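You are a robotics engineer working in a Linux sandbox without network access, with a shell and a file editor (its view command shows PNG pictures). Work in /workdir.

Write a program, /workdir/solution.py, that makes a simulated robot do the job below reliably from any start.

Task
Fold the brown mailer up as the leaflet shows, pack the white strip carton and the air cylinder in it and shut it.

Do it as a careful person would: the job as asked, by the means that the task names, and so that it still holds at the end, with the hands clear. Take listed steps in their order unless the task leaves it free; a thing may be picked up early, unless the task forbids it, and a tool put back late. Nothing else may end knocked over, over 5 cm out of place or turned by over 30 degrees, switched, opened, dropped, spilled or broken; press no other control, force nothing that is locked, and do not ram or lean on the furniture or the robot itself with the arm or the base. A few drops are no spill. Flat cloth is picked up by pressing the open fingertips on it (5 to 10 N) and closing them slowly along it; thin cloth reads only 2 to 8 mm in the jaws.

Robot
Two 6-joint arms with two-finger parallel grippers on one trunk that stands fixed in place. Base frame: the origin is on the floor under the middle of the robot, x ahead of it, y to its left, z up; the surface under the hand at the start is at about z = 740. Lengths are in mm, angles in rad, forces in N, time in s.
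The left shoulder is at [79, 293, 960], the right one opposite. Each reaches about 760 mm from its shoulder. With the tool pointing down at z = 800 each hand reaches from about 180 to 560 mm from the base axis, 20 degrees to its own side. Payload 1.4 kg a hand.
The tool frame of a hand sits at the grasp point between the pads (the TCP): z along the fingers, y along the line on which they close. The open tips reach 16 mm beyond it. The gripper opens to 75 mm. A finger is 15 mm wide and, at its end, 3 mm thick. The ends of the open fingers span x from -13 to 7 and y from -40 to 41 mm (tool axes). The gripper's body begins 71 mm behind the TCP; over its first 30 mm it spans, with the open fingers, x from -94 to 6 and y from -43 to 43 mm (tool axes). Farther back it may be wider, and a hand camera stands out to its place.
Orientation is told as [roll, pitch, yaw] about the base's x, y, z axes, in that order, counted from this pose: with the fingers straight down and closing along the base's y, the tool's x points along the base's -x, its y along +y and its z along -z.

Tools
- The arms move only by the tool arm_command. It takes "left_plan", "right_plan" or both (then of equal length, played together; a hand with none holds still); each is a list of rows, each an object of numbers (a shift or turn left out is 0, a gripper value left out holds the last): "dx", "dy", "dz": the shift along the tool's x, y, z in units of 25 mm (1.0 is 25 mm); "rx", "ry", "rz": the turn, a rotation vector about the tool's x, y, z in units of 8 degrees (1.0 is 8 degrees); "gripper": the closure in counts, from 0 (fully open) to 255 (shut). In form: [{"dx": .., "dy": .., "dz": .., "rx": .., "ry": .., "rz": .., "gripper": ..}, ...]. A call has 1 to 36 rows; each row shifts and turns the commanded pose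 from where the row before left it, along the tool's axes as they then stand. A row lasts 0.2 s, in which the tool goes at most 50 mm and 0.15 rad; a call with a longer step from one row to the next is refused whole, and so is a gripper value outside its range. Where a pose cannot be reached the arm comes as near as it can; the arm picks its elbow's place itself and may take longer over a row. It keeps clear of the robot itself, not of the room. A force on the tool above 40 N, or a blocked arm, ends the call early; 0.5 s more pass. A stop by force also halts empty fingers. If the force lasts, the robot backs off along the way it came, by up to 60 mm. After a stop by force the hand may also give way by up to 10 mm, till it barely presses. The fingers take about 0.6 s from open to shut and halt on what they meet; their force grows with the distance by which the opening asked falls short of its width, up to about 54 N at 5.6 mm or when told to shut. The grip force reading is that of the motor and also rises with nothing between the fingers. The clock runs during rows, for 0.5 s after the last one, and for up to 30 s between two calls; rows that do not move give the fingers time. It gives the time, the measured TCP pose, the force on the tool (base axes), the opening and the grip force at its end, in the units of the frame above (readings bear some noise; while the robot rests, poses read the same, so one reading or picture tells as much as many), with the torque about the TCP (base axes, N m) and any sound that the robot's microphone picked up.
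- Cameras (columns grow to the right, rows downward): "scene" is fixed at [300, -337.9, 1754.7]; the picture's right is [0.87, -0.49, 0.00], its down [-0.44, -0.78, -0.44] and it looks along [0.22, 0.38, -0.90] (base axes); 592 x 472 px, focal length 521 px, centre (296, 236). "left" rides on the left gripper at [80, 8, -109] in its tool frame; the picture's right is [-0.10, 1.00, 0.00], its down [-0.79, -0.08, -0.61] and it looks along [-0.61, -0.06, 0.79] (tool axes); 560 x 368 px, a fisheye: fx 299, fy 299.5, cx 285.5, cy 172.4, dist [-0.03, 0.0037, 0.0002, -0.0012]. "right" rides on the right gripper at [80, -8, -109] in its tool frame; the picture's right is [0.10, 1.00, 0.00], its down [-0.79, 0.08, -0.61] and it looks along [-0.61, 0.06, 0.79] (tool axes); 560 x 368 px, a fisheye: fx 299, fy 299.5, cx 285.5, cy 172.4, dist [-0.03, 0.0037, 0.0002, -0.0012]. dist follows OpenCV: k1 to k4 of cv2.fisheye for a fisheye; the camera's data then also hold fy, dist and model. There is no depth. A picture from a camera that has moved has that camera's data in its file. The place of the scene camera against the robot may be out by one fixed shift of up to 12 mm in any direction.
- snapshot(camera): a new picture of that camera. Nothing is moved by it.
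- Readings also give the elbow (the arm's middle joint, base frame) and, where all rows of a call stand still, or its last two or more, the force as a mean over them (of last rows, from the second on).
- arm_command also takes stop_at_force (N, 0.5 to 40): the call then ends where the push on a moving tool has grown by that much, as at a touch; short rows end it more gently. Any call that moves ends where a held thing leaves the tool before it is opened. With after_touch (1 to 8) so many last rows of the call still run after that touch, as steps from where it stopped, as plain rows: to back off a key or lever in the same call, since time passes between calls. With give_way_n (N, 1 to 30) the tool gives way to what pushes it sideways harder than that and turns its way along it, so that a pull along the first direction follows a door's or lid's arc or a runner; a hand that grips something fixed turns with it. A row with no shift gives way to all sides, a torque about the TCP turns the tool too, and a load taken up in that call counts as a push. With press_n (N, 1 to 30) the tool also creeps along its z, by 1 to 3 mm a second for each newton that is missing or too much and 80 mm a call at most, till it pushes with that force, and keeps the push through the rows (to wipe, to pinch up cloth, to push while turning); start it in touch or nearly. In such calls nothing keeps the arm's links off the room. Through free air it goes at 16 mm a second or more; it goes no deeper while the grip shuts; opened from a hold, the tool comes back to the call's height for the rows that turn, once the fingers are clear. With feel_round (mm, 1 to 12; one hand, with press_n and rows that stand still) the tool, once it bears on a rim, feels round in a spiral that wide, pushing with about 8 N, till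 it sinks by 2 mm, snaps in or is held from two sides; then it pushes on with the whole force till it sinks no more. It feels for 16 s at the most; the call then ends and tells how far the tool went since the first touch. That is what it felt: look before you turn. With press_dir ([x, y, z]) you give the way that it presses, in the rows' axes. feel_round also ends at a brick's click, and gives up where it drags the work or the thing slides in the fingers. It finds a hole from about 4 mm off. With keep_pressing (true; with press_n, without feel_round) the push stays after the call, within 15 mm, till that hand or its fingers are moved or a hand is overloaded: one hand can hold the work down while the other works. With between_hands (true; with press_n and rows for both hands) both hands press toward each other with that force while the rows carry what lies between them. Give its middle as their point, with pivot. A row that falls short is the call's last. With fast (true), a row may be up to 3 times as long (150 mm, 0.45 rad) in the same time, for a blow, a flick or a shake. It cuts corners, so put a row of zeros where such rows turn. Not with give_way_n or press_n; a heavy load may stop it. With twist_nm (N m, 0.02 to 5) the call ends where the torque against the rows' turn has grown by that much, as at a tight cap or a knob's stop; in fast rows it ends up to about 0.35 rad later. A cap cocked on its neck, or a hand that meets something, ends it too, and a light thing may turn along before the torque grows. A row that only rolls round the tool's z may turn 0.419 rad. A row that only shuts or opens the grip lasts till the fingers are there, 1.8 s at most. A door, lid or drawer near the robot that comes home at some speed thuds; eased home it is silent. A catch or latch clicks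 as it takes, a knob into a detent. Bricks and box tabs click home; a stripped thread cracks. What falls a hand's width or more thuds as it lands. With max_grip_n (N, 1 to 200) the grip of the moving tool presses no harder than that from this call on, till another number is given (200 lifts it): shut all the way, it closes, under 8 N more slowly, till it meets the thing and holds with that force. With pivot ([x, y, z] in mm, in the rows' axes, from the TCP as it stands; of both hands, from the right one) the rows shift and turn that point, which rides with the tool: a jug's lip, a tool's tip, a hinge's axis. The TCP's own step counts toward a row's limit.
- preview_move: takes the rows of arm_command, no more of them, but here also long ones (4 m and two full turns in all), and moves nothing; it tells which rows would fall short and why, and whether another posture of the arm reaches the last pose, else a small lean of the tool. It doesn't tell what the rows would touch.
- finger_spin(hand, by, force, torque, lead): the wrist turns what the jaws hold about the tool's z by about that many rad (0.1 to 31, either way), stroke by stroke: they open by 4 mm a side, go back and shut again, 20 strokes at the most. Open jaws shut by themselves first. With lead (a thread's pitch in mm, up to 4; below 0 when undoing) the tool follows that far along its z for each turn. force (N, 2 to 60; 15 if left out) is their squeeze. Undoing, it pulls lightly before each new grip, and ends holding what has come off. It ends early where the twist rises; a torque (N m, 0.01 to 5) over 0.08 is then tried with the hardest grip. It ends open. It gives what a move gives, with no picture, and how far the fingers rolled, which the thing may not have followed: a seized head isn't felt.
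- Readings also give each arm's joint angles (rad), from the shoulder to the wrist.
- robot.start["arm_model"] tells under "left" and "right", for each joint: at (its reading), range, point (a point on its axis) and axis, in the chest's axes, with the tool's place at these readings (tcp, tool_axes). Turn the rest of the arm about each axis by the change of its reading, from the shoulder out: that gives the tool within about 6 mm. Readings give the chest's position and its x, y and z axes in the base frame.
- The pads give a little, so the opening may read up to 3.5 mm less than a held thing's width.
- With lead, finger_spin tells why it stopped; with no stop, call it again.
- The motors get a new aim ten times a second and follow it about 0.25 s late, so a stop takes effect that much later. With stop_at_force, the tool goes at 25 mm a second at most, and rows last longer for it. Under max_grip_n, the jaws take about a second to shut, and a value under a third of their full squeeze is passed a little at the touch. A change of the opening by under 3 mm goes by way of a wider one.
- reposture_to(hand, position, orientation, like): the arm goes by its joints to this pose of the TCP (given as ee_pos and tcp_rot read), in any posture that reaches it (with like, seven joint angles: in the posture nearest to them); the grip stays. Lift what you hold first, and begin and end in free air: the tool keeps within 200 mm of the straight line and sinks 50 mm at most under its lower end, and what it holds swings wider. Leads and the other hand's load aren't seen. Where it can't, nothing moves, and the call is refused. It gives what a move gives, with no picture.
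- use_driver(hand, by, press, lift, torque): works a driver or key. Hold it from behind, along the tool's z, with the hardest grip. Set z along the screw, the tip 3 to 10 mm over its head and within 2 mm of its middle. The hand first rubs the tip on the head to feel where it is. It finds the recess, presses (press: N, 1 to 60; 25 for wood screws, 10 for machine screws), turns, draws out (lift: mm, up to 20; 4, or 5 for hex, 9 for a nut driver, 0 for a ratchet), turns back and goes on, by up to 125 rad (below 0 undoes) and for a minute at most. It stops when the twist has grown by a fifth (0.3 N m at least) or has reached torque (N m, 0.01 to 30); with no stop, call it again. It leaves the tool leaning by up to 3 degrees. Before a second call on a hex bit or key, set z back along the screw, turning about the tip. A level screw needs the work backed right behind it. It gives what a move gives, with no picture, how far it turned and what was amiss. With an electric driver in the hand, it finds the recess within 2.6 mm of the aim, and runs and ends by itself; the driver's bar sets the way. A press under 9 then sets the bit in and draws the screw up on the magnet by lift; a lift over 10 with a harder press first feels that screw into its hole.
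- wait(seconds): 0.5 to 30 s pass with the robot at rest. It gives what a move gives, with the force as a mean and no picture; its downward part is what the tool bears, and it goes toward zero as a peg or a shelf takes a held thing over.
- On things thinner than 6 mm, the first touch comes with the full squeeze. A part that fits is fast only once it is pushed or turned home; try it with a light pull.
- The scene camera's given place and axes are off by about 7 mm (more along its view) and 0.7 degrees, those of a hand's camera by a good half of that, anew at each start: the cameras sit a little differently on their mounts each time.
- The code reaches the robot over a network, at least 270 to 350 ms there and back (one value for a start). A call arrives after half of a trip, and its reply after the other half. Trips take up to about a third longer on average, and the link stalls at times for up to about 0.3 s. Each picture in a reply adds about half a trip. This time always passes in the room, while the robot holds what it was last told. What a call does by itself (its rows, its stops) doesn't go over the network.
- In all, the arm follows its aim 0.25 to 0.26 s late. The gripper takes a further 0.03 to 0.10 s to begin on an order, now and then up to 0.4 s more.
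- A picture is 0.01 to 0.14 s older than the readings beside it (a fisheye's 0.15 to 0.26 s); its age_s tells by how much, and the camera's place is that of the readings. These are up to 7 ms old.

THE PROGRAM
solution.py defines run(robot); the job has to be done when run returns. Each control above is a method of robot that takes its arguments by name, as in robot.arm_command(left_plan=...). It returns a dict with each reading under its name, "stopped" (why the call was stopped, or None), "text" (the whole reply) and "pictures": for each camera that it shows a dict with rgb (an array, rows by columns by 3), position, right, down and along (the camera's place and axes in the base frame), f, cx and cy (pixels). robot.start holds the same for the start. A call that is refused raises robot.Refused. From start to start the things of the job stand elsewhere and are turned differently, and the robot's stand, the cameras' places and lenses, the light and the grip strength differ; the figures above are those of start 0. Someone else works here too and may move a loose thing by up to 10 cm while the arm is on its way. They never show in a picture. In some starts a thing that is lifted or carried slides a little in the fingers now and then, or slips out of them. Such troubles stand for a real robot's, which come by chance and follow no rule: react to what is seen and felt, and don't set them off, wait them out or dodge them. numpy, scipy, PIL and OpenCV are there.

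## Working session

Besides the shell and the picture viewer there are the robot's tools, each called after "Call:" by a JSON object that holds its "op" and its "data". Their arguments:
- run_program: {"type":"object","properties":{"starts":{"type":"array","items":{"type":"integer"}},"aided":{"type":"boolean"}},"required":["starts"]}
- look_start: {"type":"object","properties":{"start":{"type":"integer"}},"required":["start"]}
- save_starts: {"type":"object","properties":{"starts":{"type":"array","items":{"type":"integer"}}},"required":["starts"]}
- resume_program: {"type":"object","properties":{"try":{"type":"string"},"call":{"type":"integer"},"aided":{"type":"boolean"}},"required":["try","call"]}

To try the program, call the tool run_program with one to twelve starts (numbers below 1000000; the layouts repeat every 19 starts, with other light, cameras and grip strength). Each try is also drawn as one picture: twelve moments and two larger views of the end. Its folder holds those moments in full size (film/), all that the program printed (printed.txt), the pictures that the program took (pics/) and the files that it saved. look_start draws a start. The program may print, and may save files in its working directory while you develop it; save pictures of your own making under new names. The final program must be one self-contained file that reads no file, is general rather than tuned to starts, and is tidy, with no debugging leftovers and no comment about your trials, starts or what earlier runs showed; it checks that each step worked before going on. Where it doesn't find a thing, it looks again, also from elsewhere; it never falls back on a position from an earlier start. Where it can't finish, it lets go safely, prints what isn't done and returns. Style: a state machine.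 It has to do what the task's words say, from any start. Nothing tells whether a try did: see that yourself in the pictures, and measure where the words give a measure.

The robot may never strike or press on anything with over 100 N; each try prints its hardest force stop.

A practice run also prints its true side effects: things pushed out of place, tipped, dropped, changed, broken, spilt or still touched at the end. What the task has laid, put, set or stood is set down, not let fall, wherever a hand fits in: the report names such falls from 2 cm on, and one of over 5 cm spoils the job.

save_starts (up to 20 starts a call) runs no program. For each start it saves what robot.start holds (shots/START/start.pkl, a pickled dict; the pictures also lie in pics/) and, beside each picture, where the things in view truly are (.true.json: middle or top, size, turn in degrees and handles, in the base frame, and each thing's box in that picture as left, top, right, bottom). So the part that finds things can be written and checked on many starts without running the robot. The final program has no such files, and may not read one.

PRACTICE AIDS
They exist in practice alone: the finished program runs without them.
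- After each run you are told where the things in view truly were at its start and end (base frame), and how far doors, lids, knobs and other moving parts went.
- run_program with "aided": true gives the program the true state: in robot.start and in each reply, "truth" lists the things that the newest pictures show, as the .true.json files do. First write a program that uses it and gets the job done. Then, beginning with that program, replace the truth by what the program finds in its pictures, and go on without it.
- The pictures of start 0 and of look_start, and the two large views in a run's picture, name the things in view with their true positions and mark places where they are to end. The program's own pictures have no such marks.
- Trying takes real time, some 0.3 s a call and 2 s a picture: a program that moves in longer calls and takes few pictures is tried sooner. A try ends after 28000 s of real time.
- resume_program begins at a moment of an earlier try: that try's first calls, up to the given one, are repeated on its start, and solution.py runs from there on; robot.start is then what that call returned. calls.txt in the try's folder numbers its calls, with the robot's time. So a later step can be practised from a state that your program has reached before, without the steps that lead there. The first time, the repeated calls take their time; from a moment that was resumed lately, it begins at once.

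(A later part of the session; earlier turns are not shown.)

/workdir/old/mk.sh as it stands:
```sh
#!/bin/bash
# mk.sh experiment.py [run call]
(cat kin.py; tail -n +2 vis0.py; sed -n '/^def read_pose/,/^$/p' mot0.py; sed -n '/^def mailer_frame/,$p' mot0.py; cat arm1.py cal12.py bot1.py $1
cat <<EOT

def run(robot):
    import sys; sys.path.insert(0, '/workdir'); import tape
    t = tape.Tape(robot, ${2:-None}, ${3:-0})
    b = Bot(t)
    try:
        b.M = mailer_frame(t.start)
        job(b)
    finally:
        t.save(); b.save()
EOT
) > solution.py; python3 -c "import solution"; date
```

```bash
cd /workdir; ls; wc -l src/*.py; cat mk.sh
```

```text
__pycache__
arm1.py
bot1.py
box.py
cal12.py
ck.py
ed1.py
edit.py
geo.py
hl.py
kin.py
lib0.py
low.pkl
lp.py
lt.sh
mk.sh
mont.py
mont2.py
mot0.py
old
oor.py
p1.py
p2.py
p3.py
p4.py
p5.py
p6.py
p7.py
ph.py
pics
plan.py
runs
shots
solution.py
src
start0
tape.py
tr.sh
v1.py
vis0.py
  140 src/a_geo.py
  296 src/b_arm.py
   35 src/c_box.py
  321 src/d_see.py
  117 src/dev.py
  730 src/e_job.py
 1639 total
#!/bin/bash
# mk.sh FIRST LAST [run call]   (- for none)
q() { [ "$1" = "-" ] && echo None || echo "'$1'"; }
(cat src/[a-y]_*.py | sed 's/#% //'; cat src/dev.py; [ -f src/over.py ] && cat src/over.py
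echo "FIRST=$(q "$1"); LAST=$(q "$2"); RESUME=${3:+('$3',$4)}${3:+ or }None") > solution.py; python3 -c "import solution"; date
```

```bash
cd /workdir; cat src/a_geo.py src/b_arm.py
```

```text
import itertools
import math
import re

import cv2
import numpy as np
from scipy import ndimage
from scipy.optimize import least_squares

HANDS = ('left', 'right')
OTHER = {'left': 'right', 'right': 'left'}
SIGN = {'left': 1, 'right': -1}
TABLE = 740.0


class Trouble(Exception):
    """A step did not work."""


class Slip(Trouble):
    """A carried thing left the jaws."""


# ---------------------------------------------------------------- geometry

DOWN = np.diag([-1.0, 1.0, -1.0])


def sind(deg):
    return math.sin(math.radians(deg))


def cosd(deg):
    return math.cos(math.radians(deg))


def wrap(deg, period=360):
    return (deg + period / 2) % period - period / 2


def unit(v):
    v = np.asarray(v, float)
    return v / np.linalg.norm(v)


def rot(v):
    return cv2.Rodrigues(np.asarray(v, float).reshape(3, 1))[0]


def rotvec(R):
    w = np.array([R[2, 1] - R[1, 2], R[0, 2] - R[2, 0], R[1, 0] - R[0, 1]]) / 2
    s, c = np.linalg.norm(w), (np.trace(R) - 1) / 2
    if s < 1e-6:
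        return w if c > 0 else cv2.Rodrigues(np.ascontiguousarray(R))[0].ravel()
    return w * math.atan2(s, c) / s


def rx(deg):
    return rot([math.radians(deg), 0, 0])


def ry(deg):
    return rot([0, math.radians(deg), 0])


def rz(deg):
    return rot([0, 0, math.radians(deg)])


def pose(p=(0, 0, 0), R=None):
    T = np.eye(4)
    T[:3, 3] = p
    if R is not None:
        T[:3, :3] = R
    return T


def on_table(x, y, yaw):
    return pose((x, y, TABLE), rz(yaw))


def yaw_of(T):
    return math.degrees(math.atan2(T[1, 0], T[0, 0]))


def inv(T):
    return pose(-T[:3, :3].T @ T[:3, 3], T[:3, :3].T)


def apply(T, P):
    return np.asarray(P, float) @ T[:3, :3].T + T[:3, 3]


def twist(v):
    return pose(v[:3], rot(v[3:6]))


def about(point, axis, deg):
    p = np.asarray(point, float)
    R = rot(math.radians(deg) * unit(axis))
    return pose(p - R @ p, R)


def blend(A, B, s):
    return pose(A[:3, 3] + s * (B[:3, 3] - A[:3, 3]), A[:3, :3] @ rot(s * rotvec(A[:3, :3].T @ B[:3, :3])))


def gap(A, B):
    return np.linalg.norm(A[:3, 3] - B[:3, 3]), np.linalg.norm(rotvec(A[:3, :3].T @ B[:3, :3]))


def aim(heading=0, tilt=0, roll=0):
    """A hand's orientation: turned by heading, the fingers swung forward by tilt and to the left by roll."""
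    return rz(heading) @ ry(-tilt) @ rx(roll) @ DOWN


def lean(deg, heading=0, tilt=0, back=0):
    """The same, with the hand then leant back toward -x and out toward +y."""
    return rx(-deg) @ ry(-back) @ aim(heading, tilt)


def lens(picture, P):
    """Pixels of points given in the camera's own axes."""
    x, y, z = P[..., 0], P[..., 1], P[..., 2]
    if picture.get('model') == 'fisheye':
        r = np.hypot(x, y)
        a, k = np.arctan2(r, z), picture['dist']
        s = a * (1 + a * a * (k[0] + a * a * (k[1] + a * a * (k[2] + a * a * k[3])))) / np.maximum(r, 1e-9)
        return np.stack([picture['cx'] + picture['f'] * x * s, picture['cy'] + picture['fy'] * y * s], -1)
    return np.stack([picture['cx'] + picture['f'] * x / z, picture['cy'] + picture['f'] * y / z], -1)


def cam_pose(picture):
    u, _, vt = np.linalg.svd(np.array([picture['right'], picture['down'], picture['along']]).T)
    return pose(picture['position'], u @ vt)


def read_pose(reading, hand):
    a = reading[hand + '_tcp_rot']
    return pose(reading[hand + '_ee_pos'], rot([0, 0, a[2]]) @ rot([0, a[1], 0]) @ rot([a[0], 0, 0]) @ DOWN)
# ---------------------------------------------------------------- the arms

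JOINTS = [0, 1, 3, 4, 5, 6]
TIP = np.array([0, 0, 16.0])
OPEN = 75.0
EASY_JOINTS = np.array([0, .5, 1.5, 1.1, 1.57, 0])
HAND_CORNERS = [(x, y, z) for x, ys, z in ((96, 18, -117), (-94, 44, -56), (6, 44, -82), (-45, 30, -190)) for y in (ys, -ys)]
SHOULDERS = 172                # how far forward the robot's shoulder beam comes, with a margin
GIVE = 1 / np.array([80, 80, 80, 10, 10, 10.0]) + [.001, .001, .001, .009, .009, .009]    # rad per N m
LINK_WEIGHTS = np.array([1.47, .98, .47, .4, .7])[:, None] * [0, 0, -9.81e-3]
# An arm's errors: joint offsets, the camera's mount, the arm's mount and the sag of each joint.
ERROR_MEAN = np.r_[np.zeros(18), np.radians([0, .07, .05, .4, 0, 0])]
ERROR_SIGMA = np.r_[.02, .02, .02, .08, .04, .08, 3, 3, 7, .006, .006, .006, 20, 20, 10, .012, .012, .003,
                    np.radians([.01, .04, .06, .15, .15, .1])]


class Chain:
    """Kinematics of one arm, in the base frame."""

    def __init__(self, model, chest):
        self.q0 = np.array(model['at'])[JOINTS]
        self.lo, self.hi = np.array(model['range'])[JOINTS].T
        self.points = np.array(model['point'])[JOINTS] + chest
        self.axes = np.array([unit(model['axis'][j]) for j in JOINTS])
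        u, _, vt = np.linalg.svd(np.array(model['tool_axes']).T)
        self.tool = pose(np.array(model['tcp']) + chest, u @ vt)

    def frames(self, q):
        R, t = np.eye(3), np.zeros(3)
        points, axes = [], []
        for p, a, d in zip(self.points, self.axes, q - self.q0):
            points.append(R @ p + t)
            axes.append(R @ a)
            S = rot(a * d)
            t = t + R @ (p - S @ p)
            R = R @ S
        return pose(t, R) @ self.tool, np.array(points), np.array(axes)

    def fk(self, q):
        return self.frames(q)[0]

    def ik(self, T, at, q, lo, hi):
        """Joint angles for a pose, and what is left over (mm, rad). At a joint's end the point `at` counts most."""
        q, goal = np.clip(q, lo, hi), apply(T, at)
        for _ in range(40):
            F, points, axes = self.frames(q)
            P = apply(F, at)
            e = np.r_[goal - P, 40 * rotvec(T[:3, :3] @ F[:3, :3].T)]
            J = np.vstack([np.cross(axes, P - points).T, 40 * axes.T])
            for _ in range(3):
                d = np.linalg.solve(J.T @ J + 10 * np.eye(6), J.T @ e)
                stuck = (q <= lo) & (d < 0) | (q >= hi) & (d > 0)
                if not stuck.any():
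                    break
                J[:, stuck] = 0
            if np.abs(d).max() < 5e-5:
                break
            q = np.clip(q + d * min(1.0, 0.3 / np.abs(d).max()), lo, hi)
        return q, (np.linalg.norm(e[:3]), np.linalg.norm(e[3:]) / 40)


class Model:
    """Where a hand and its camera truly are for given joint readings."""

    def __init__(self, start, hand):
        self.chain = Chain(start['arm_model'][hand], np.array(start['chest position']))
        self.lens = inv(read_pose(start, hand)) @ cam_pose(start['pictures'][hand])
        self.root = pose(self.chain.points[0])
        self.error = ERROR_MEAN.copy()

    def load(self, q):
        F, points, axes = self.chain.frames(q)
        centres = np.vstack([(points[1:5] + points[2:6]) / 2, apply(F, [-35, 0, -85])])
        return np.array([np.cross(centres[max(j - 1, 0):] - points[j], LINK_WEIGHTS[max(j - 1, 0):]).sum(0) @ axes[j]
                         for j in range(6)])

    def mount(self, e):
        return self.root @ twist(e[12:18]) @ inv(self.root)

    def tool(self, q, e=None, load=None):
        e = self.error if e is None else e
        load = self.load(q) if load is None else load
        return self.mount(e) @ self.chain.fk(q + e[:6] + e[18:] * load)

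    def camera(self, e=None):
        return self.lens @ twist((self.error if e is None else e)[6:12])

    def solve(self, way, q):
        """Joint readings that truly bring the hand to the way, and by how much they miss it (mm, rad)."""
        c, e = self.chain, self.error
        shift = e[:6] + e[18:] * self.load(q)
        q, miss = c.ik(inv(self.mount(e)) @ way.T, way.at, q + shift, c.lo + shift + .03, c.hi + shift - .03)
        return q - e[:6] - e[18:] * self.load(q - shift), miss

    def command(self, way, q):
        """The pose to ask for so that the soft arm comes to the way and pushes there as it says."""
        q, miss = self.solve(way, q)
        F, points, axes = self.chain.frames(q)
        torque = np.cross(axes, apply(F, way.at) - points) @ way.push / 1000
        return q, self.chain.fk(q + torque * GIVE), miss


class Way:
    """A hand's pose, told by the place P of its point `at`, with the push of that point and the jaws' width."""

    def __init__(self, P, R, at=TIP, push=(0, 0, 0), width=None):
        self.P, self.at, self.push = (np.array(v, float) for v in (P, at, push))
        self.R, self.width = R, width

    @property
    def T(self):
        return pose(self.P - self.R @ self.at, self.R)

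    def but(self, **changes):
        return Way(**{**self.__dict__, **changes})

    def shifted(self, x=0, y=0, z=0):
        return self.but(P=self.P + (x, y, z))

    def moved(self, X):
        return Way(apply(X, self.P), X[:3, :3] @ self.R, self.at, X[:3, :3] @ self.push, self.width)

    def sided(self, hand):
        """The way itself for the left hand, its mirror image for the right."""
        S = np.diag([1.0, SIGN[hand], 1])
        return Way(S @ self.P, S @ self.R @ S, S @ self.at, S @ self.push, self.width)

    def toward(self, other, s):
        at = self.at + s * (other.at - self.at)
        a, b = apply(self.T, at), apply(other.T, at)
        return Way(a + s * (b - a), self.R @ rot(s * rotvec(self.R.T @ other.R)), at,
                   self.push + s * (other.push - self.push), other.width)


class Arms:
    """Moves the hands through ways given in the base frame."""

    def __init__(self, robot):
        self.robot, self.reading, self.clicks = robot, robot.start, 0
        self.model = {h: Model(robot.start, h) for h in HANDS}
        self.way, self.q, self.asked = {}, {}, {}
        for h in HANDS:
            self.sync(h)

    def joints(self, hand):
        return np.array(self.reading[hand + '_joint angles'])[JOINTS]

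    def tool(self, hand):
        return self.model[hand].tool(self.joints(hand))

    def width(self, hand):
        return self.reading[hand + '_width']

    def lag(self, hand):
        """How far the hand's point is from where it was sent."""
        way = self.way[hand]
        return way.P - apply(self.tool(hand), way.at)

    def sync(self, hand):
        T = self.tool(hand)
        self.way[hand], self.q[hand] = Way(apply(T, TIP), T[:3, :3]), self.joints(hand)
        self.asked[hand] = read_pose(self.reading, hand)

    def span(self, hand, P):
        """The distance of points from the arm's upright first axis."""
        return np.linalg.norm((P - self.model[hand].root[:3, 3])[..., :2], axis=-1)

    def stance(self, hand, P, heading=None):
        """A hand's easy orientation at P: upright when near, leaning toward its shoulder when far."""
        out = P - self.model[hand].root[:3, 3]
        bearing = math.degrees(math.atan2(out[1], out[0]))
        tilt = np.clip((self.span(hand, P) - 410) / 4, 0, 50)
        return rz(bearing) @ ry(-tilt) @ aim(-bearing / 2 if heading is None else heading - bearing)

    def reaches(self, hand, way, margin=0):
        """Whether the hand gets there with some travel left in each joint, and clear of the robot's shoulders."""
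        model = self.model[hand]
        q, miss = model.solve(way, EASY_JOINTS)
        spare = np.minimum(q - model.chain.lo, model.chain.hi - q).min()
        return miss[0] < 1 and miss[1] < .01 and spare > .12 and apply(way.T, HAND_CORNERS)[:, 0].min() > SHOULDERS + margin

    def rows(self, paths, step, turn):
        """For each hand the (way, joints, pose to ask for) of every row; the hands take each leg together."""
        rows = {h: [(self.way[h], self.q[h], self.asked[h])] for h in paths}
        for k in range(max(map(len, paths.values()))):
            legs = {h: (rows[h][-1][0], path[min(k, len(path) - 1)]) for h, path in paths.items()}
            count = 1
            for h, (a, b) in legs.items():
                far, angle = gap(rows[h][-1][2], self.model[h].command(b, rows[h][-1][1])[1])
                count = max(count, np.linalg.norm(apply(a.T, b.at) - b.P) / step, gap(a.T, b.T)[1] / turn,
                            far / 42, angle / .13, np.linalg.norm(a.push - b.push) / 4)
            count = math.ceil(count - 1e-6)
            for i in range(count):
                ends, parts = {}, 1
                for h, (a, b) in legs.items():
                    way = a.toward(b, (i + 1) / count)
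                    q, asked, miss = self.model[h].command(way, rows[h][-1][1])
                    self.missed(h, miss)
                    far, angle = gap(rows[h][-1][2], asked)
                    ends[h], parts = (way, q, rows[h][-1][2], asked), max(parts, int(max(far / 49, angle / .148)) + 1)
                for h, (way, q, before, asked) in ends.items():
                    rows[h] += [(way, q, blend(before, asked, (j + 1) / parts)) for j in range(parts)]
        return {h: r[1:] for h, r in rows.items()}

    def missed(self, hand, miss):
        if miss[0] > 15 or miss[1] > .5:
            raise Trouble(f'a pose is out of the {hand} arm\'s reach')

    def go(self, paths, step=35, turn=0.12, rest=0, retries=3, keep=False, **options):
        """Takes hands through their ways. With keep, a held thing that leaves the jaws ends the move."""
        rows = {h: r + r[-1:] * rest for h, r in self.rows(paths, step, turn).items()}
        while all(rows.values()):
            before = {h: [self.asked[h]] + [row[2] for row in r] for h, r in rows.items()}
            self.reading = self.robot.arm_command(**{h + '_plan': [self.row(h, *row) for row in r[:36]] for h, r in rows.items()}, **options)
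            self.clicks += 'click' in self.reading['text']
            if self.reading['stopped']:
                rest_of = self.recover(rows, retries, keep)
                return self.go(rest_of, step, turn, rest, retries - 1, keep, **options)
            done = 36
            for key, text in self.reading.items():
                if 'out of reach' in key:
                    done = self.fell_short(key.split()[0], text, before)
            rows = {h: r[done:] for h, r in rows.items()}

    def fell_short(self, hand, text, asked):
        """A row that fell short ends its call. A little is let pass; gives the number of rows that ran."""
        done = int(re.search(r'row (\d+)', text)[1])
        short = [float(v) for v in re.search(r'short by ([\d.]+) mm and ([\d.]+)', text).groups()]
        self.asked.update({h: poses[done] for h, poses in asked.items()})
        row = gap(asked[hand][done - 1], asked[hand][done])
        self.asked[hand] = blend(asked[hand][done], asked[hand][done - 1], min(1, max(short[0] / (row[0] + 1), short[1] / (row[1] + .02))))
        if short[0] > 25 or short[1] > .2:
            for h in asked:
                self.sync(h)
            raise Trouble(f'a pose is out of the {hand} arm\'s reach ({text})')
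        return done

    def recover(self, rows, retries, keep):
        """After a stop both hands have let up. One that pinned the work presses again. Gives the ways that are left."""
        why = self.reading['stopped']
        number, let_go = re.search(r'row (\d+)', why), 'left the tool' in why
        pressing = {h: self.way[h] for h in HANDS if h not in rows and self.presses(h)}
        for h in HANDS:
            self.sync(h)
        if let_go and keep:
            raise Slip('a thing slipped out of the jaws')
        if not (retries and (let_go or any(f'({h} hand)' in why for h in pressing))):
            raise Trouble(f'a move was cut short ({why})')
        for h, way in pressing.items():
            self.press(h, way)
        done = int(number[1]) if number else 36
        return {h: [row[0] for row in r[min(max(done - 2, 0), len(r) - 1):]] for h, r in rows.items()}

    def presses(self, hand):
        return bool(self.way[hand].push[2] < -10)

    def press(self, hand, way):
        """Sets a hand down on the work and builds up its push, less of it if the robot takes the arm for blocked."""
        for share in (1, .85, .7):
            try:
                return self.go({hand: [way.but(push=(0, 0, 0)), way.but(push=share * way.push)]}, step=5, retries=0)
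            except Trouble as trouble:
                if 'blocked' not in str(trouble):
                    raise
        raise Trouble(f'the {hand} hand could not pin the mailer')

    def travel(self, hand, way, **how):
        """Goes straight to a way, turning the hand the way round that its wrist allows."""
        model, here = self.model[hand], self.way[hand].but(push=(0, 0, 0))
        roll = model.solve(way, EASY_JOINTS)[0][5] - self.q[hand][5]
        half = here.toward(way, .5)
        options = [half, half.but(R=half.R @ rz(180))]
        self.go({hand: [min(options, key=lambda w: abs(model.solve(w, self.q[hand])[0][5] - self.q[hand][5] - roll / 2)), way]}, **how)

    def row(self, hand, way, q, asked):
        D = inv(self.asked[hand]) @ asked
        v = np.r_[D[:3, 3] / 25, rotvec(D[:3, :3]) / math.radians(8)]
        row = dict(zip(('dx', 'dy', 'dz', 'rx', 'ry', 'rz'), v.round(5).tolist()))
        if way.width is not None:
            row['gripper'] = round(255 * (1 - way.width / OPEN))
        self.way[hand], self.q[hand], self.asked[hand] = way, q, asked
        return row

    def anchor(self):
        """Sets the commanded poses anew, as they creep over many relative steps. The hands must be in free air."""
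        for h in HANDS:
            R = self.asked[h][:3, :3] @ DOWN
            angles = [math.atan2(R[2, 1], R[2, 2]), -math.asin(R[2, 0]), math.atan2(R[1, 0], R[0, 0])]
            try:
                self.reading = self.robot.reposture_to(hand=h, position=self.asked[h][:3, 3].tolist(), orientation=angles,
                                                       like=self.reading[h + '_joint angles'])
            except self.robot.Refused:
                pass

    def wait(self, seconds):
        self.reading = self.robot.wait(seconds=seconds)
```

```bash
cd /workdir; cat src/c_box.py src/d_see.py
```

```text
# ---------------------------------------------------------------- the mailer

# The mailer in its own frame: origin under the middle of the base, x toward the lid, y to the left.
CARD = 2.6
ITEMS = {'carton': (150, 45, 20), 'cylinder': (113, 32, 19)}
ITEM_HAND = {'carton': 'right', 'cylinder': 'left'}
def mirrored(points):
    return [(x, -y) for x, y in reversed(points)]
def band(x0, x1, y):
    return [(x0, -y), (x1, -y), (x1, y), (x0, y)]
def make_panels():
    """name: (parent, a point of the crease, its axis, outline), all as the blank lies flat."""
    P = {'base': (None, (0, 0), (0, 0), band(-59, 59, 103.4)),
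         'front': ('base', (-59, 0), (0, 1), band(-121.5, -59, 100)),
         'back': ('base', (59, 0), (0, -1), band(59, 122, 100)),
         'lid': ('back', (122, 0), (0, -1), band(122, 237, 92)),
         'flap': ('lid', (237, 0), (0, -1), [(237, -88), (275, -88), (288, -83), (293, -70), (293, 70), (288, 83), (275, 88), (237, 88)])}
    ear = [(62, 100), (119, 100), (119, 132), (106, 155), (65, 155), (62, 152)]
    left = {'front ear': ('front', 100, [(-x, y) for x, y in reversed(ear)]),
            'back ear': ('back', 100, ear),
            'outer': ('base', 103.4, [(-59, 103.4), (59, 103.4), (59, 166.4), (-59, 166.4)]),
            'top': ('{} outer', 166.4, [(-54, 166.4), (54, 166.4), (54, 173.2), (-54, 173.2)]),
            'inner': ('{} top', 173.2, [(-54, 173.2), (54, 173.2), (54, 234.7), (-54, 234.7)]),
            'wing': ('lid', 92, [(126, 92), (229, 92), (211, 145), (174, 145), (156, 135), (140, 122), (129, 106)])}
    for side, s in (('left', 1), ('right', -1)):
        for name, (parent, y, outline) in left.items():
            P[f'{side} {name}'] = (parent.format(side), (0, s * y), (s, 0), outline if s > 0 else mirrored(outline))
    return P
PANELS = make_panels()
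def panel_poses(angles):
    T = {'base': np.eye(4)}
    for name, (parent, point, axis, _) in PANELS.items():
        if parent:
            T[name] = T[parent] @ about((*point, CARD / 2), (*axis, 0), angles.get(name, 0))
    return T


# ---------------------------------------------------------------- the pictures

DESK = np.array([(x, y, TABLE) for x, y in [(260, -330), (420, -330), (570, -330), (570, 0), (570, 380), (420, 380), (260, 380), (260, 0)]])
FINGER_ENDS = np.array([[6, 39.3, 15.5], [6, -39.3, 15.5]])
HAND_BALLS = [(0, 38, 10, 12), (0, -38, 10, 12), (-15, 40, -22, 30), (-15, -40, -22, 30), (-15, 25, -65, 38), (-15, -25, -65, 38), (-68, 25, -65, 42),
              (-68, -25, -65, 42), (-45, 0, -120, 42), (-45, 0, -170, 42), (5, 0, -120, 16), (30, 0, -120, 16), (55, 0, -120, 16), (83, 0, -118, 27)]
# What is printed on each item's top: its size, its blue patches and its dark patches (x0, x1, y0, y1, depth of shade).
PRINTS = {'carton': ((148, 42), [(-75, -52, -23, 23, 1)],
                     [(-75, -52, -23, 23, .3), (-44, 67, 4, 14, .8), (-44, 26, -13, -7, .3), (35, 64, -17, -3, .8)]),
          'cylinder': ((90, 30), [(-33, -25, -4, 4, 1), (25, 33, -4, 4, 1)],
                       [(-46, 46, -16, 16, .2), (-20, 20, -7, 7, 0), (-17, 17, -4, 4, .35), (-46, -38, -16, 16, 1), (38, 46, -16, 16, 1)])}


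def make_rims(step=6):
    """Points along the outline of each panel as the blank lies flat: panel number, place and outward normal."""
    rims = []
    for k, (_, _, _, outline) in enumerate(PANELS.values()):
        corners = np.c_[outline, np.zeros(len(outline))]
        for a, b in zip(corners, np.roll(corners, -1, axis=0)):
            count = round(np.linalg.norm(b - a) / step)
            rims += [(k, a + (b - a) * (i + .5) / count, np.cross(unit(b - a), (0, 0, 1))) for i in range(count) if count > 1]
    return [np.array(column) for column in zip(*rims)]


RIM_PANEL, RIM_POINT, RIM_NORMAL = make_rims()


def placed(box, angles, panels, points):
    """Where points of the flat blank come to be, each on its panel."""
    T = (box @ np.array(list(panel_poses(angles).values())))[panels]
    return np.einsum('nij,nj->ni', T[:, :3, :3], points) + T[:, :3, 3]


def sample(image, uv):
    uv = uv.astype(np.float32)
    return cv2.remap(image, uv[..., 0], uv[..., 1], cv2.INTER_LINEAR)


def likeness(image, pattern, least):
    """Normalised correlation at each place, in which a contrast below `least` counts for little."""
    pattern = pattern - pattern.mean()
    mean = cv2.blur(image, pattern.shape[::-1])
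    spread = np.maximum(cv2.blur(image * image, pattern.shape[::-1]) - mean * mean, 0) + least ** 2
    return np.maximum(cv2.filter2D(image, -1, pattern), 0) / np.sqrt(spread * pattern.size * (pattern ** 2).sum())


def paint(size, patches, grain):
    x, y = np.meshgrid(*[(np.arange(4 * n) + .5 - 2 * n) * grain / 4 for n in 2 * (np.array(size) / grain / 2).astype(int) + 1])
    image = np.zeros(x.shape, np.float32)
    for x0, x1, y0, y1, shade in patches:
        image[(x0 < x) & (x < x1) & (y0 < y) & (y < y1)] = shade
    return cv2.resize(cv2.GaussianBlur(image, (0, 0), 6 / grain), None, fx=.25, fy=.25, interpolation=cv2.INTER_AREA)


class View:
    """A picture with its camera's pose. `card` is 1 where card shows, -1 where none does and 0 where that can't be told."""

    def __init__(self, picture, T, limbs):
        self.picture, self.T, self.shape = picture, T, picture['rgb'].shape[:2]
        hidden = np.zeros(self.shape, np.uint8)
        for *centre, radius in limbs:
            P = apply(inv(T), centre)
            if P[2] > 1.5 * radius:
                cv2.circle(hidden, lens(picture, P).astype(int).tolist(), int(picture['f'] * (radius + 6) / P[2]), 1, -1)
        self.free = hidden == 0
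        rgb = picture['rgb'].astype(np.float32) + 1
        desk = rgb[(self.fill([self.pixels(DESK)]) > 0) & self.free]
        desk = desk if len(desk) > 5000 else rgb.reshape(-1, 3)
        desk = desk[desk[:, 0] > .6 * np.percentile(desk[:, 0], 85)]
        warmth = np.log(desk[:, 0] / desk[:, 2])
        self.rgb = rgb / np.median(desk[warmth < np.percentile(warmth, 10) + .12], axis=0).astype(np.float32) + .04
        self.warmth = np.log(self.rgb[..., 0] / self.rgb[..., 2])
        card = np.clip((cv2.GaussianBlur(self.warmth, (0, 0), .7) - .2) / .12, -1, 1)
        self.card = card * (self.free & np.where(card > 0, self.rgb[..., 0] > .2, self.rgb.max(-1) > .5))

    def pixels(self, P):
        return lens(self.picture, apply(inv(self.T), P))

    def fill(self, polygons):
        mask = np.zeros(self.shape, np.uint8)
        for uv in polygons:
            cv2.fillPoly(mask, [np.clip(uv * 16, -1e5, 1e5).astype(np.int32)], 1, shift=4)
        return mask

    def cover(self, box, angles):
        """The mailer's silhouette."""
        uv = self.pixels(placed(box, angles, OUTLINE_PANEL, OUTLINE_POINT))
        return self.fill(np.split(uv, np.flatnonzero(np.diff(OUTLINE_PANEL)) + 1))

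    def rim(self, box, angles):
        """The points that make up the silhouette: their panels, places, pixels and outward normals in the picture."""
        at = lambda shift: self.pixels(placed(box, angles, RIM_PANEL, RIM_POINT + shift))
        uv = at(0)
        normal = (at(np.cross(RIM_NORMAL, (0, 0, 1))) - uv) @ [[0, -1], [1, 0]]
        normal *= (np.sign(((at(RIM_NORMAL) - uv) * normal).sum(1)) / (np.linalg.norm(normal, axis=1) + 1e-9))[:, None]
        face = (((at((0, 0, CARD)) - uv) * normal).sum(1) > 0)[:, None] * np.array([0, 0, CARD])
        uv = at(face)
        covered = sample(self.cover(box, angles), uv[:, None] + normal[:, None] * np.array([-4, 2.5, 5])[:, None])
        keep = (covered == (1, 0, 0)).all(1)
        return RIM_PANEL[keep], (RIM_POINT + face)[keep], uv[keep], normal[keep]

    def edges(self, box, angles, reach):
        """The same, with the pixels at which the card is seen to end, up to `reach` pixels away."""
        panels, points, uv, normal = self.rim(box, angles)
        if not len(uv):
            return panels, points, uv, normal
        steps = np.arange(-reach - 4, reach + 4.1, .5)
        line = uv[:, None] + normal[:, None] * steps[:, None]
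        card, blue = sample(self.card, line), sample(np.ascontiguousarray(self.rgb[..., 2]), line)
        drop = ndimage.correlate1d(card, np.r_[np.ones(6), 0, -np.ones(6)] / 12)[:, 8:-8]
        i, j = np.arange(len(uv)), (drop - .1 * np.abs(steps[8:-8]) / reach).argmax(1) + 8
        rise = np.maximum(np.diff(blue[i[:, None], j[:, None] + np.arange(-5, 6)]), 0) ** 2
        found = uv + normal * (steps[j] + rise @ np.arange(-2.25, 2.3, .5) / (rise.sum(1) + 1e-9))[:, None]
        keep = (card[i, j - 5] > .5) & (card[i, j + 5] < -.5) & (blue[i, j + 5] > 1.15 * blue[i, j - 5])
        return panels[keep], points[keep], found[keep], normal[keep]

    def search(self, layers, score, centre, reach, yaws, grain):
        """The pose on a level plane, near the centre, at which the score of the turned top view is highest."""
        half = int((reach + 80) / grain)
        steps = np.arange(-2 * half, 2 * half + 1) * grain / 2
        uv = self.pixels(np.dstack([*np.meshgrid(steps, steps), np.zeros((len(steps),) * 2)]) + centre)
        tops = [cv2.GaussianBlur(sample(layer.astype(np.float32), uv), (0, 0), .8) for layer in layers]
        near = np.hypot(*np.meshgrid(steps[::2], steps[::2])) < reach
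        best = []
        for yaw in yaws:
            turn = 2 * rz(yaw)[:2, :2]
            warp = np.c_[turn, 2 * half - turn @ (half, half)]
            scores = near * score(*[cv2.warpAffine(top, warp, near.shape, flags=cv2.WARP_INVERSE_MAP | cv2.INTER_LINEAR) for top in tops])
            _, value, _, at = cv2.minMaxLoc(scores)
            best.append((value, *(centre + rz(yaw) @ np.r_[np.subtract(at, half), 0] * grain)[:2], yaw))
        value, x, y, yaw = max(best)
        return value, on_table(x, y, yaw)

    def find_blank(self, grain=6):
        """The flat blank's rough pose, or None."""
        shape = np.zeros((91, 111), np.uint8)
        for _, _, _, outline in PANELS.values():
            cv2.fillPoly(shape, [(16 * (np.array(outline) / grain + (55, 45))).astype(np.int32)], 1, shift=4)
        pattern = 2 * shape.astype(np.float32) - cv2.dilate(shape, np.ones((9, 9)))
        score = lambda card: cv2.filter2D(card, -1, pattern / np.abs(pattern).sum(), borderType=cv2.BORDER_CONSTANT)
        value, T = self.search([self.card], score, (380, 0, TABLE), 480, range(0, 360, 4), grain)
        return T if value > .55 else None

    def find_item(self, name, near, reach, level=0):
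        """How well the item's print is matched near a point of the table, and at which pose."""
        size, blue, dark = PRINTS[name]
        layers = [np.clip(-self.warmth - .08, 0, .6) * self.free, np.clip(1.2 - self.rgb[..., 2], 0, 1) * self.free]
        def best(centre, reach, yaws, grain):
            patterns = [paint(size, patches, grain) for patches in (blue, dark)]
            score = lambda a, b: np.sqrt(likeness(a, patterns[0], .03) * likeness(b, patterns[1], .05))
            return self.search(layers, score, (*centre[:2], TABLE + level + ITEMS[name][2]), reach, yaws, grain)
        T = best(near, reach, range(0, 360, 10), 3)[1]
        return best(T[:3, 3], 8, yaw_of(T) + np.arange(-7.5, 7.6, 1.5), 1.25)

    def bare(self):
        """Where the picture shows bare table."""
        light = cv2.GaussianBlur(self.rgb.mean(-1), (0, 0), 1)
        rough = cv2.morphologyEx(light, cv2.MORPH_GRADIENT, np.ones((3, 3)))
        return ndimage.median_filter(self.free & (light > .6) & (rough < .07) & (cv2.blur(np.ptp(self.rgb, axis=-1), (3, 3)) < .12), 3)

    def finger_end(self, uv):
        """The pixel at which the dark finger ends that is expected near uv, or None."""
        x0, y0, zoom = int(uv[0]) - 28, int(uv[1]) - 24, 4
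        grey = cv2.resize(self.rgb[y0:y0 + 60, x0:x0 + 56].max(-1), None, fx=zoom, fy=zoom, interpolation=cv2.INTER_CUBIC)
        dark, light = np.percentile(grey[-8 * zoom:], 10), np.percentile(grey[:30 * zoom], 20)
        for _ in range(2):
            blobs = ndimage.label(grey < (dark + light) / 2)[0]
            if light < 1.5 * dark + .08 or not blobs[-1].any():
                return None
            ys, xs = np.nonzero(blobs == np.bincount(blobs[-1][blobs[-1] > 0]).argmax())
            top, xs = ys.min(), xs[ys < ys.min() + 3 * zoom]
            if top < 5 * zoom or np.ptp(xs) > 10 * zoom:
                return None
            light = np.median(grey[top - 4 * zoom:top - 2 * zoom, max(0, int(xs.mean()) - 3 * zoom):int(xs.mean()) + 3 * zoom])
        return np.array([x0 + (xs.mean() + .5) / zoom - .5, y0 + top / zoom - .5])


def make_outlines(step=30):
    points = [(k, (*p, CARD / 2)) for k, (_, _, _, outline) in enumerate(PANELS.values()) for a, b in zip(outline, outline[1:] + outline[:1])
              for p in np.linspace(a, b, math.ceil(math.dist(a, b) / step), endpoint=False)]
    return [np.array(column) for column in zip(*points)]


OUTLINE_PANEL, OUTLINE_POINT = make_outlines()


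def settle(views, state, size, coarse=True):
    """Fits the mailer to the views. state(u) is its pose and its angles, where u is expected to lie within about 1 of zero.

    Gives u, its covariance, and the share of the visible outline that the picture bears out.
    """
    u = np.zeros(size)
    if coarse:
        def overlap(v):
            return sum((view.card * view.cover(*state(v))).sum() for view in views) - 15 * v @ v
        best = overlap(u)
        for step in (1, .5, .25, .12):
            for _ in range(6):
                before = best
                for change in np.vstack([np.eye(size), -np.eye(size)]) * step:
                    value = overlap(u + change)
                    if value > best:
                        best, u = value, u + change
                if best == before:
                    break
    for reach in (10, 6, 4, 3):
        found = [(view, *view.edges(*state(u), reach)) for view in views]
        def misfit(v):
            box, angles = state(v)
            return np.concatenate([((view.pixels(placed(box, angles, panels, points)) - uv) * normal).sum(1)
                                   for view, panels, points, uv, normal in found])
        for _ in range(3):
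            r = misfit(u)
            J = np.array([misfit(u + d) - r for d in 1e-3 * np.eye(size)]).T / 1e-3
            weight = .5 / (1 + (r / (reach / 4)) ** 2)
            covariance = np.linalg.inv(J.T * weight @ J + np.eye(size))
            u = u - covariance @ (J.T * weight @ r + u)
    visible = sum((np.abs(sample(view.card, (uv + 3 * normal)[None])) > .5).sum() for view in views
                  for _, _, uv, normal in [view.rim(*state(u))] if len(uv))
    return u, covariance, (np.abs(r) < 1.5).sum() / max(visible, 30)


def sighting(view, box):
    """The flat blank's pose in the camera's axes and a square root of its weight, or None if it shows too little."""
    _, _, uv, normal = view.rim(box, {})
    if len(uv) < 40:
        return None
    card, centre = cv2.GaussianBlur(view.card, (0, 0), 3), np.array(view.shape[::-1]) / 2
    shifts = np.array([(x, y) for x in range(-54, 55, 3) for y in range(-54, 55, 3)])
    options = []
    for roll in range(-9, 10, 3):
        inside, outside = [centre + (uv + d * normal - centre) @ rz(roll)[:2, :2].T + shifts[:, None] for d in (-5, 5)]
        scores = (sample(card, inside) - sample(card, outside)).sum(1)
        options.append((scores.max(), roll, *shifts[scores.argmax()] / view.picture['f']))
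    _, roll, right, down = max(options)
    X = pose(R=rot([-down, right, 0]) @ rz(roll)) @ inv(view.T) @ box
    sigma = np.array([20, 20, 20, .08, .08, .08])
    u, covariance, share = settle([view], lambda u: (view.T @ twist(u * sigma) @ X, {}), 6, coarse=False)
    covariance = covariance * np.outer(sigma, sigma) + np.diag([.5, .5, .5, .002, .002, .002]) ** 2
    return (twist(u * sigma) @ X, np.linalg.cholesky(np.linalg.inv(covariance)).T) if share > .6 else None


class Eyes:
    """Takes pictures and finds out where the cameras and hands truly are."""

    def __init__(self, arms):
        self.arms = arms
        self.scene = cam_pose(arms.robot.start['pictures']['scene'])
        self.clutter = self.room = False
        self.wide = None

    def note_room(self, room):
        """Adds pixels of the scene camera that show the table, or the flat things of the job."""
        self.room = self.room | room
        self.wide = cv2.distanceTransform(np.uint8(self.room), cv2.DIST_L2, 3)

    def clear(self, P, margin=0):
        """Whether the scene camera has seen past these points, and so many pixels round them."""
        return sample(self.wide, lens(self.arms.robot.start['pictures']['scene'], apply(inv(self.scene), P))[None])[0] > margin + .5

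    def risk(self, way):
        """How much of a hand would be low over the table where something may stand."""
        P = apply(way.T, [np.add(ball[:3], ball[3] * d) for ball in HAND_BALLS for d in np.vstack([np.eye(3), -np.eye(3)])])
        return (np.clip(TABLE + 110 - P[:, 2], 0, 50) / 50) @ ~self.clear(P, 5)

    def limbs(self, hand):
        """Balls that cover an arm."""
        points = self.arms.model[hand].chain.frames(self.arms.joints(hand))[1]
        balls = [(*P, radius) for k, radius in ((1, 55), (2, 62), (3, 62), (4, 55)) for P in np.linspace(points[k], points[k + 1], 9)]
        return balls + [(*apply(self.arms.tool(hand), ball[:3]), ball[3]) for ball in HAND_BALLS]

    def look(self, camera):
        picture = self.arms.robot.snapshot(camera=camera)['pictures'][camera]
        limbs = [ball for h in HANDS if h != camera for ball in self.limbs(h)]
        if camera in HANDS:
            return View(picture, self.arms.tool(camera) @ self.arms.model[camera].camera(), limbs)
        view = View(picture, self.scene, limbs)
        view.card[self.clutter] = 0
        return view

    def calibrate(self, box, scene, shots):
        """Fits the errors of arms and cameras to views of the flat blank, (hand, joints, view) each. Gives the blank's pose."""
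        models, given = self.arms.model, cam_pose(scene.picture)
        ends = {}
        for h in HANDS:
            views = [view for hand, _, view in shots if hand == h]
            for k, uv in enumerate(lens(views[0].picture, apply(inv(models[h].lens), FINGER_ENDS))):
                found = [end for view in views for end in [view.finger_end(uv)] if end is not None]
                if found:
                    ends[h, k] = views[0].picture, np.median(found, axis=0)
        def unpack(u):
            errors = {h: ERROR_MEAN + ERROR_SIGMA * u[9 + 24 * k:33 + 24 * k] for k, h in enumerate(HANDS)}
            return box @ pose((50 * u[0], 50 * u[1], 0), rz(5 * u[2])), given @ twist(u[3:9] * [8, 8, 14, .012, .012, .012]), errors
        def misfit(u):
            blank, camera, errors = unpack(u)
            parts = [u] + [3 * (lens(picture, apply(inv(models[h].camera(errors[h])), FINGER_ENDS[k])) - uv) for (h, k), (picture, uv) in ends.items()]
            for h, q, load, (X, weight) in seen:
                E = inv(models[h].tool(q, errors[h], load) @ models[h].camera(errors[h]) if h else camera) @ blank @ inv(X)
                parts.append(weight @ np.r_[E[:3, 3], rotvec(E[:3, :3])])
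            return np.concatenate(parts)
        u = np.zeros(57)
        for _ in range(2):
            seen = [(h, q, h and models[h].load(q), found) for h, q, view in [(None, None, scene)] + shots
                    for found in [sighting(view, unpack(u)[0])] if found]
            fit = least_squares(misfit, u, loss='soft_l1', f_scale=2, ftol=1e-3)
            u = fit.x
            blank, scene.T, errors = unpack(u)
            for h, q, view in shots:
                view.T = models[h].tool(q, errors[h]) @ models[h].camera(errors[h])
        counts = [sum(s[0] == h for s in seen) for h in (None, *HANDS)]
        #% print('calibrate', counts, len(ends), 'cost %.0f' % fit.cost, 'prior %.0f' % (u @ u), 'worst %.1f' % np.abs(fit.fun[57:]).max())
        if counts[0] < 1 or min(counts[1:]) < 4 or fit.cost > 150:
            return None
        self.scene = scene.T
        self.clutter = cv2.dilate(((scene.card > 0) > cv2.dilate(scene.cover(blank, {}), np.ones((9, 9)))).astype(np.uint8), np.ones((5, 5))) > 0
        for h in HANDS:
            models[h].error = errors[h]
            self.arms.sync(h)
        return blank
```

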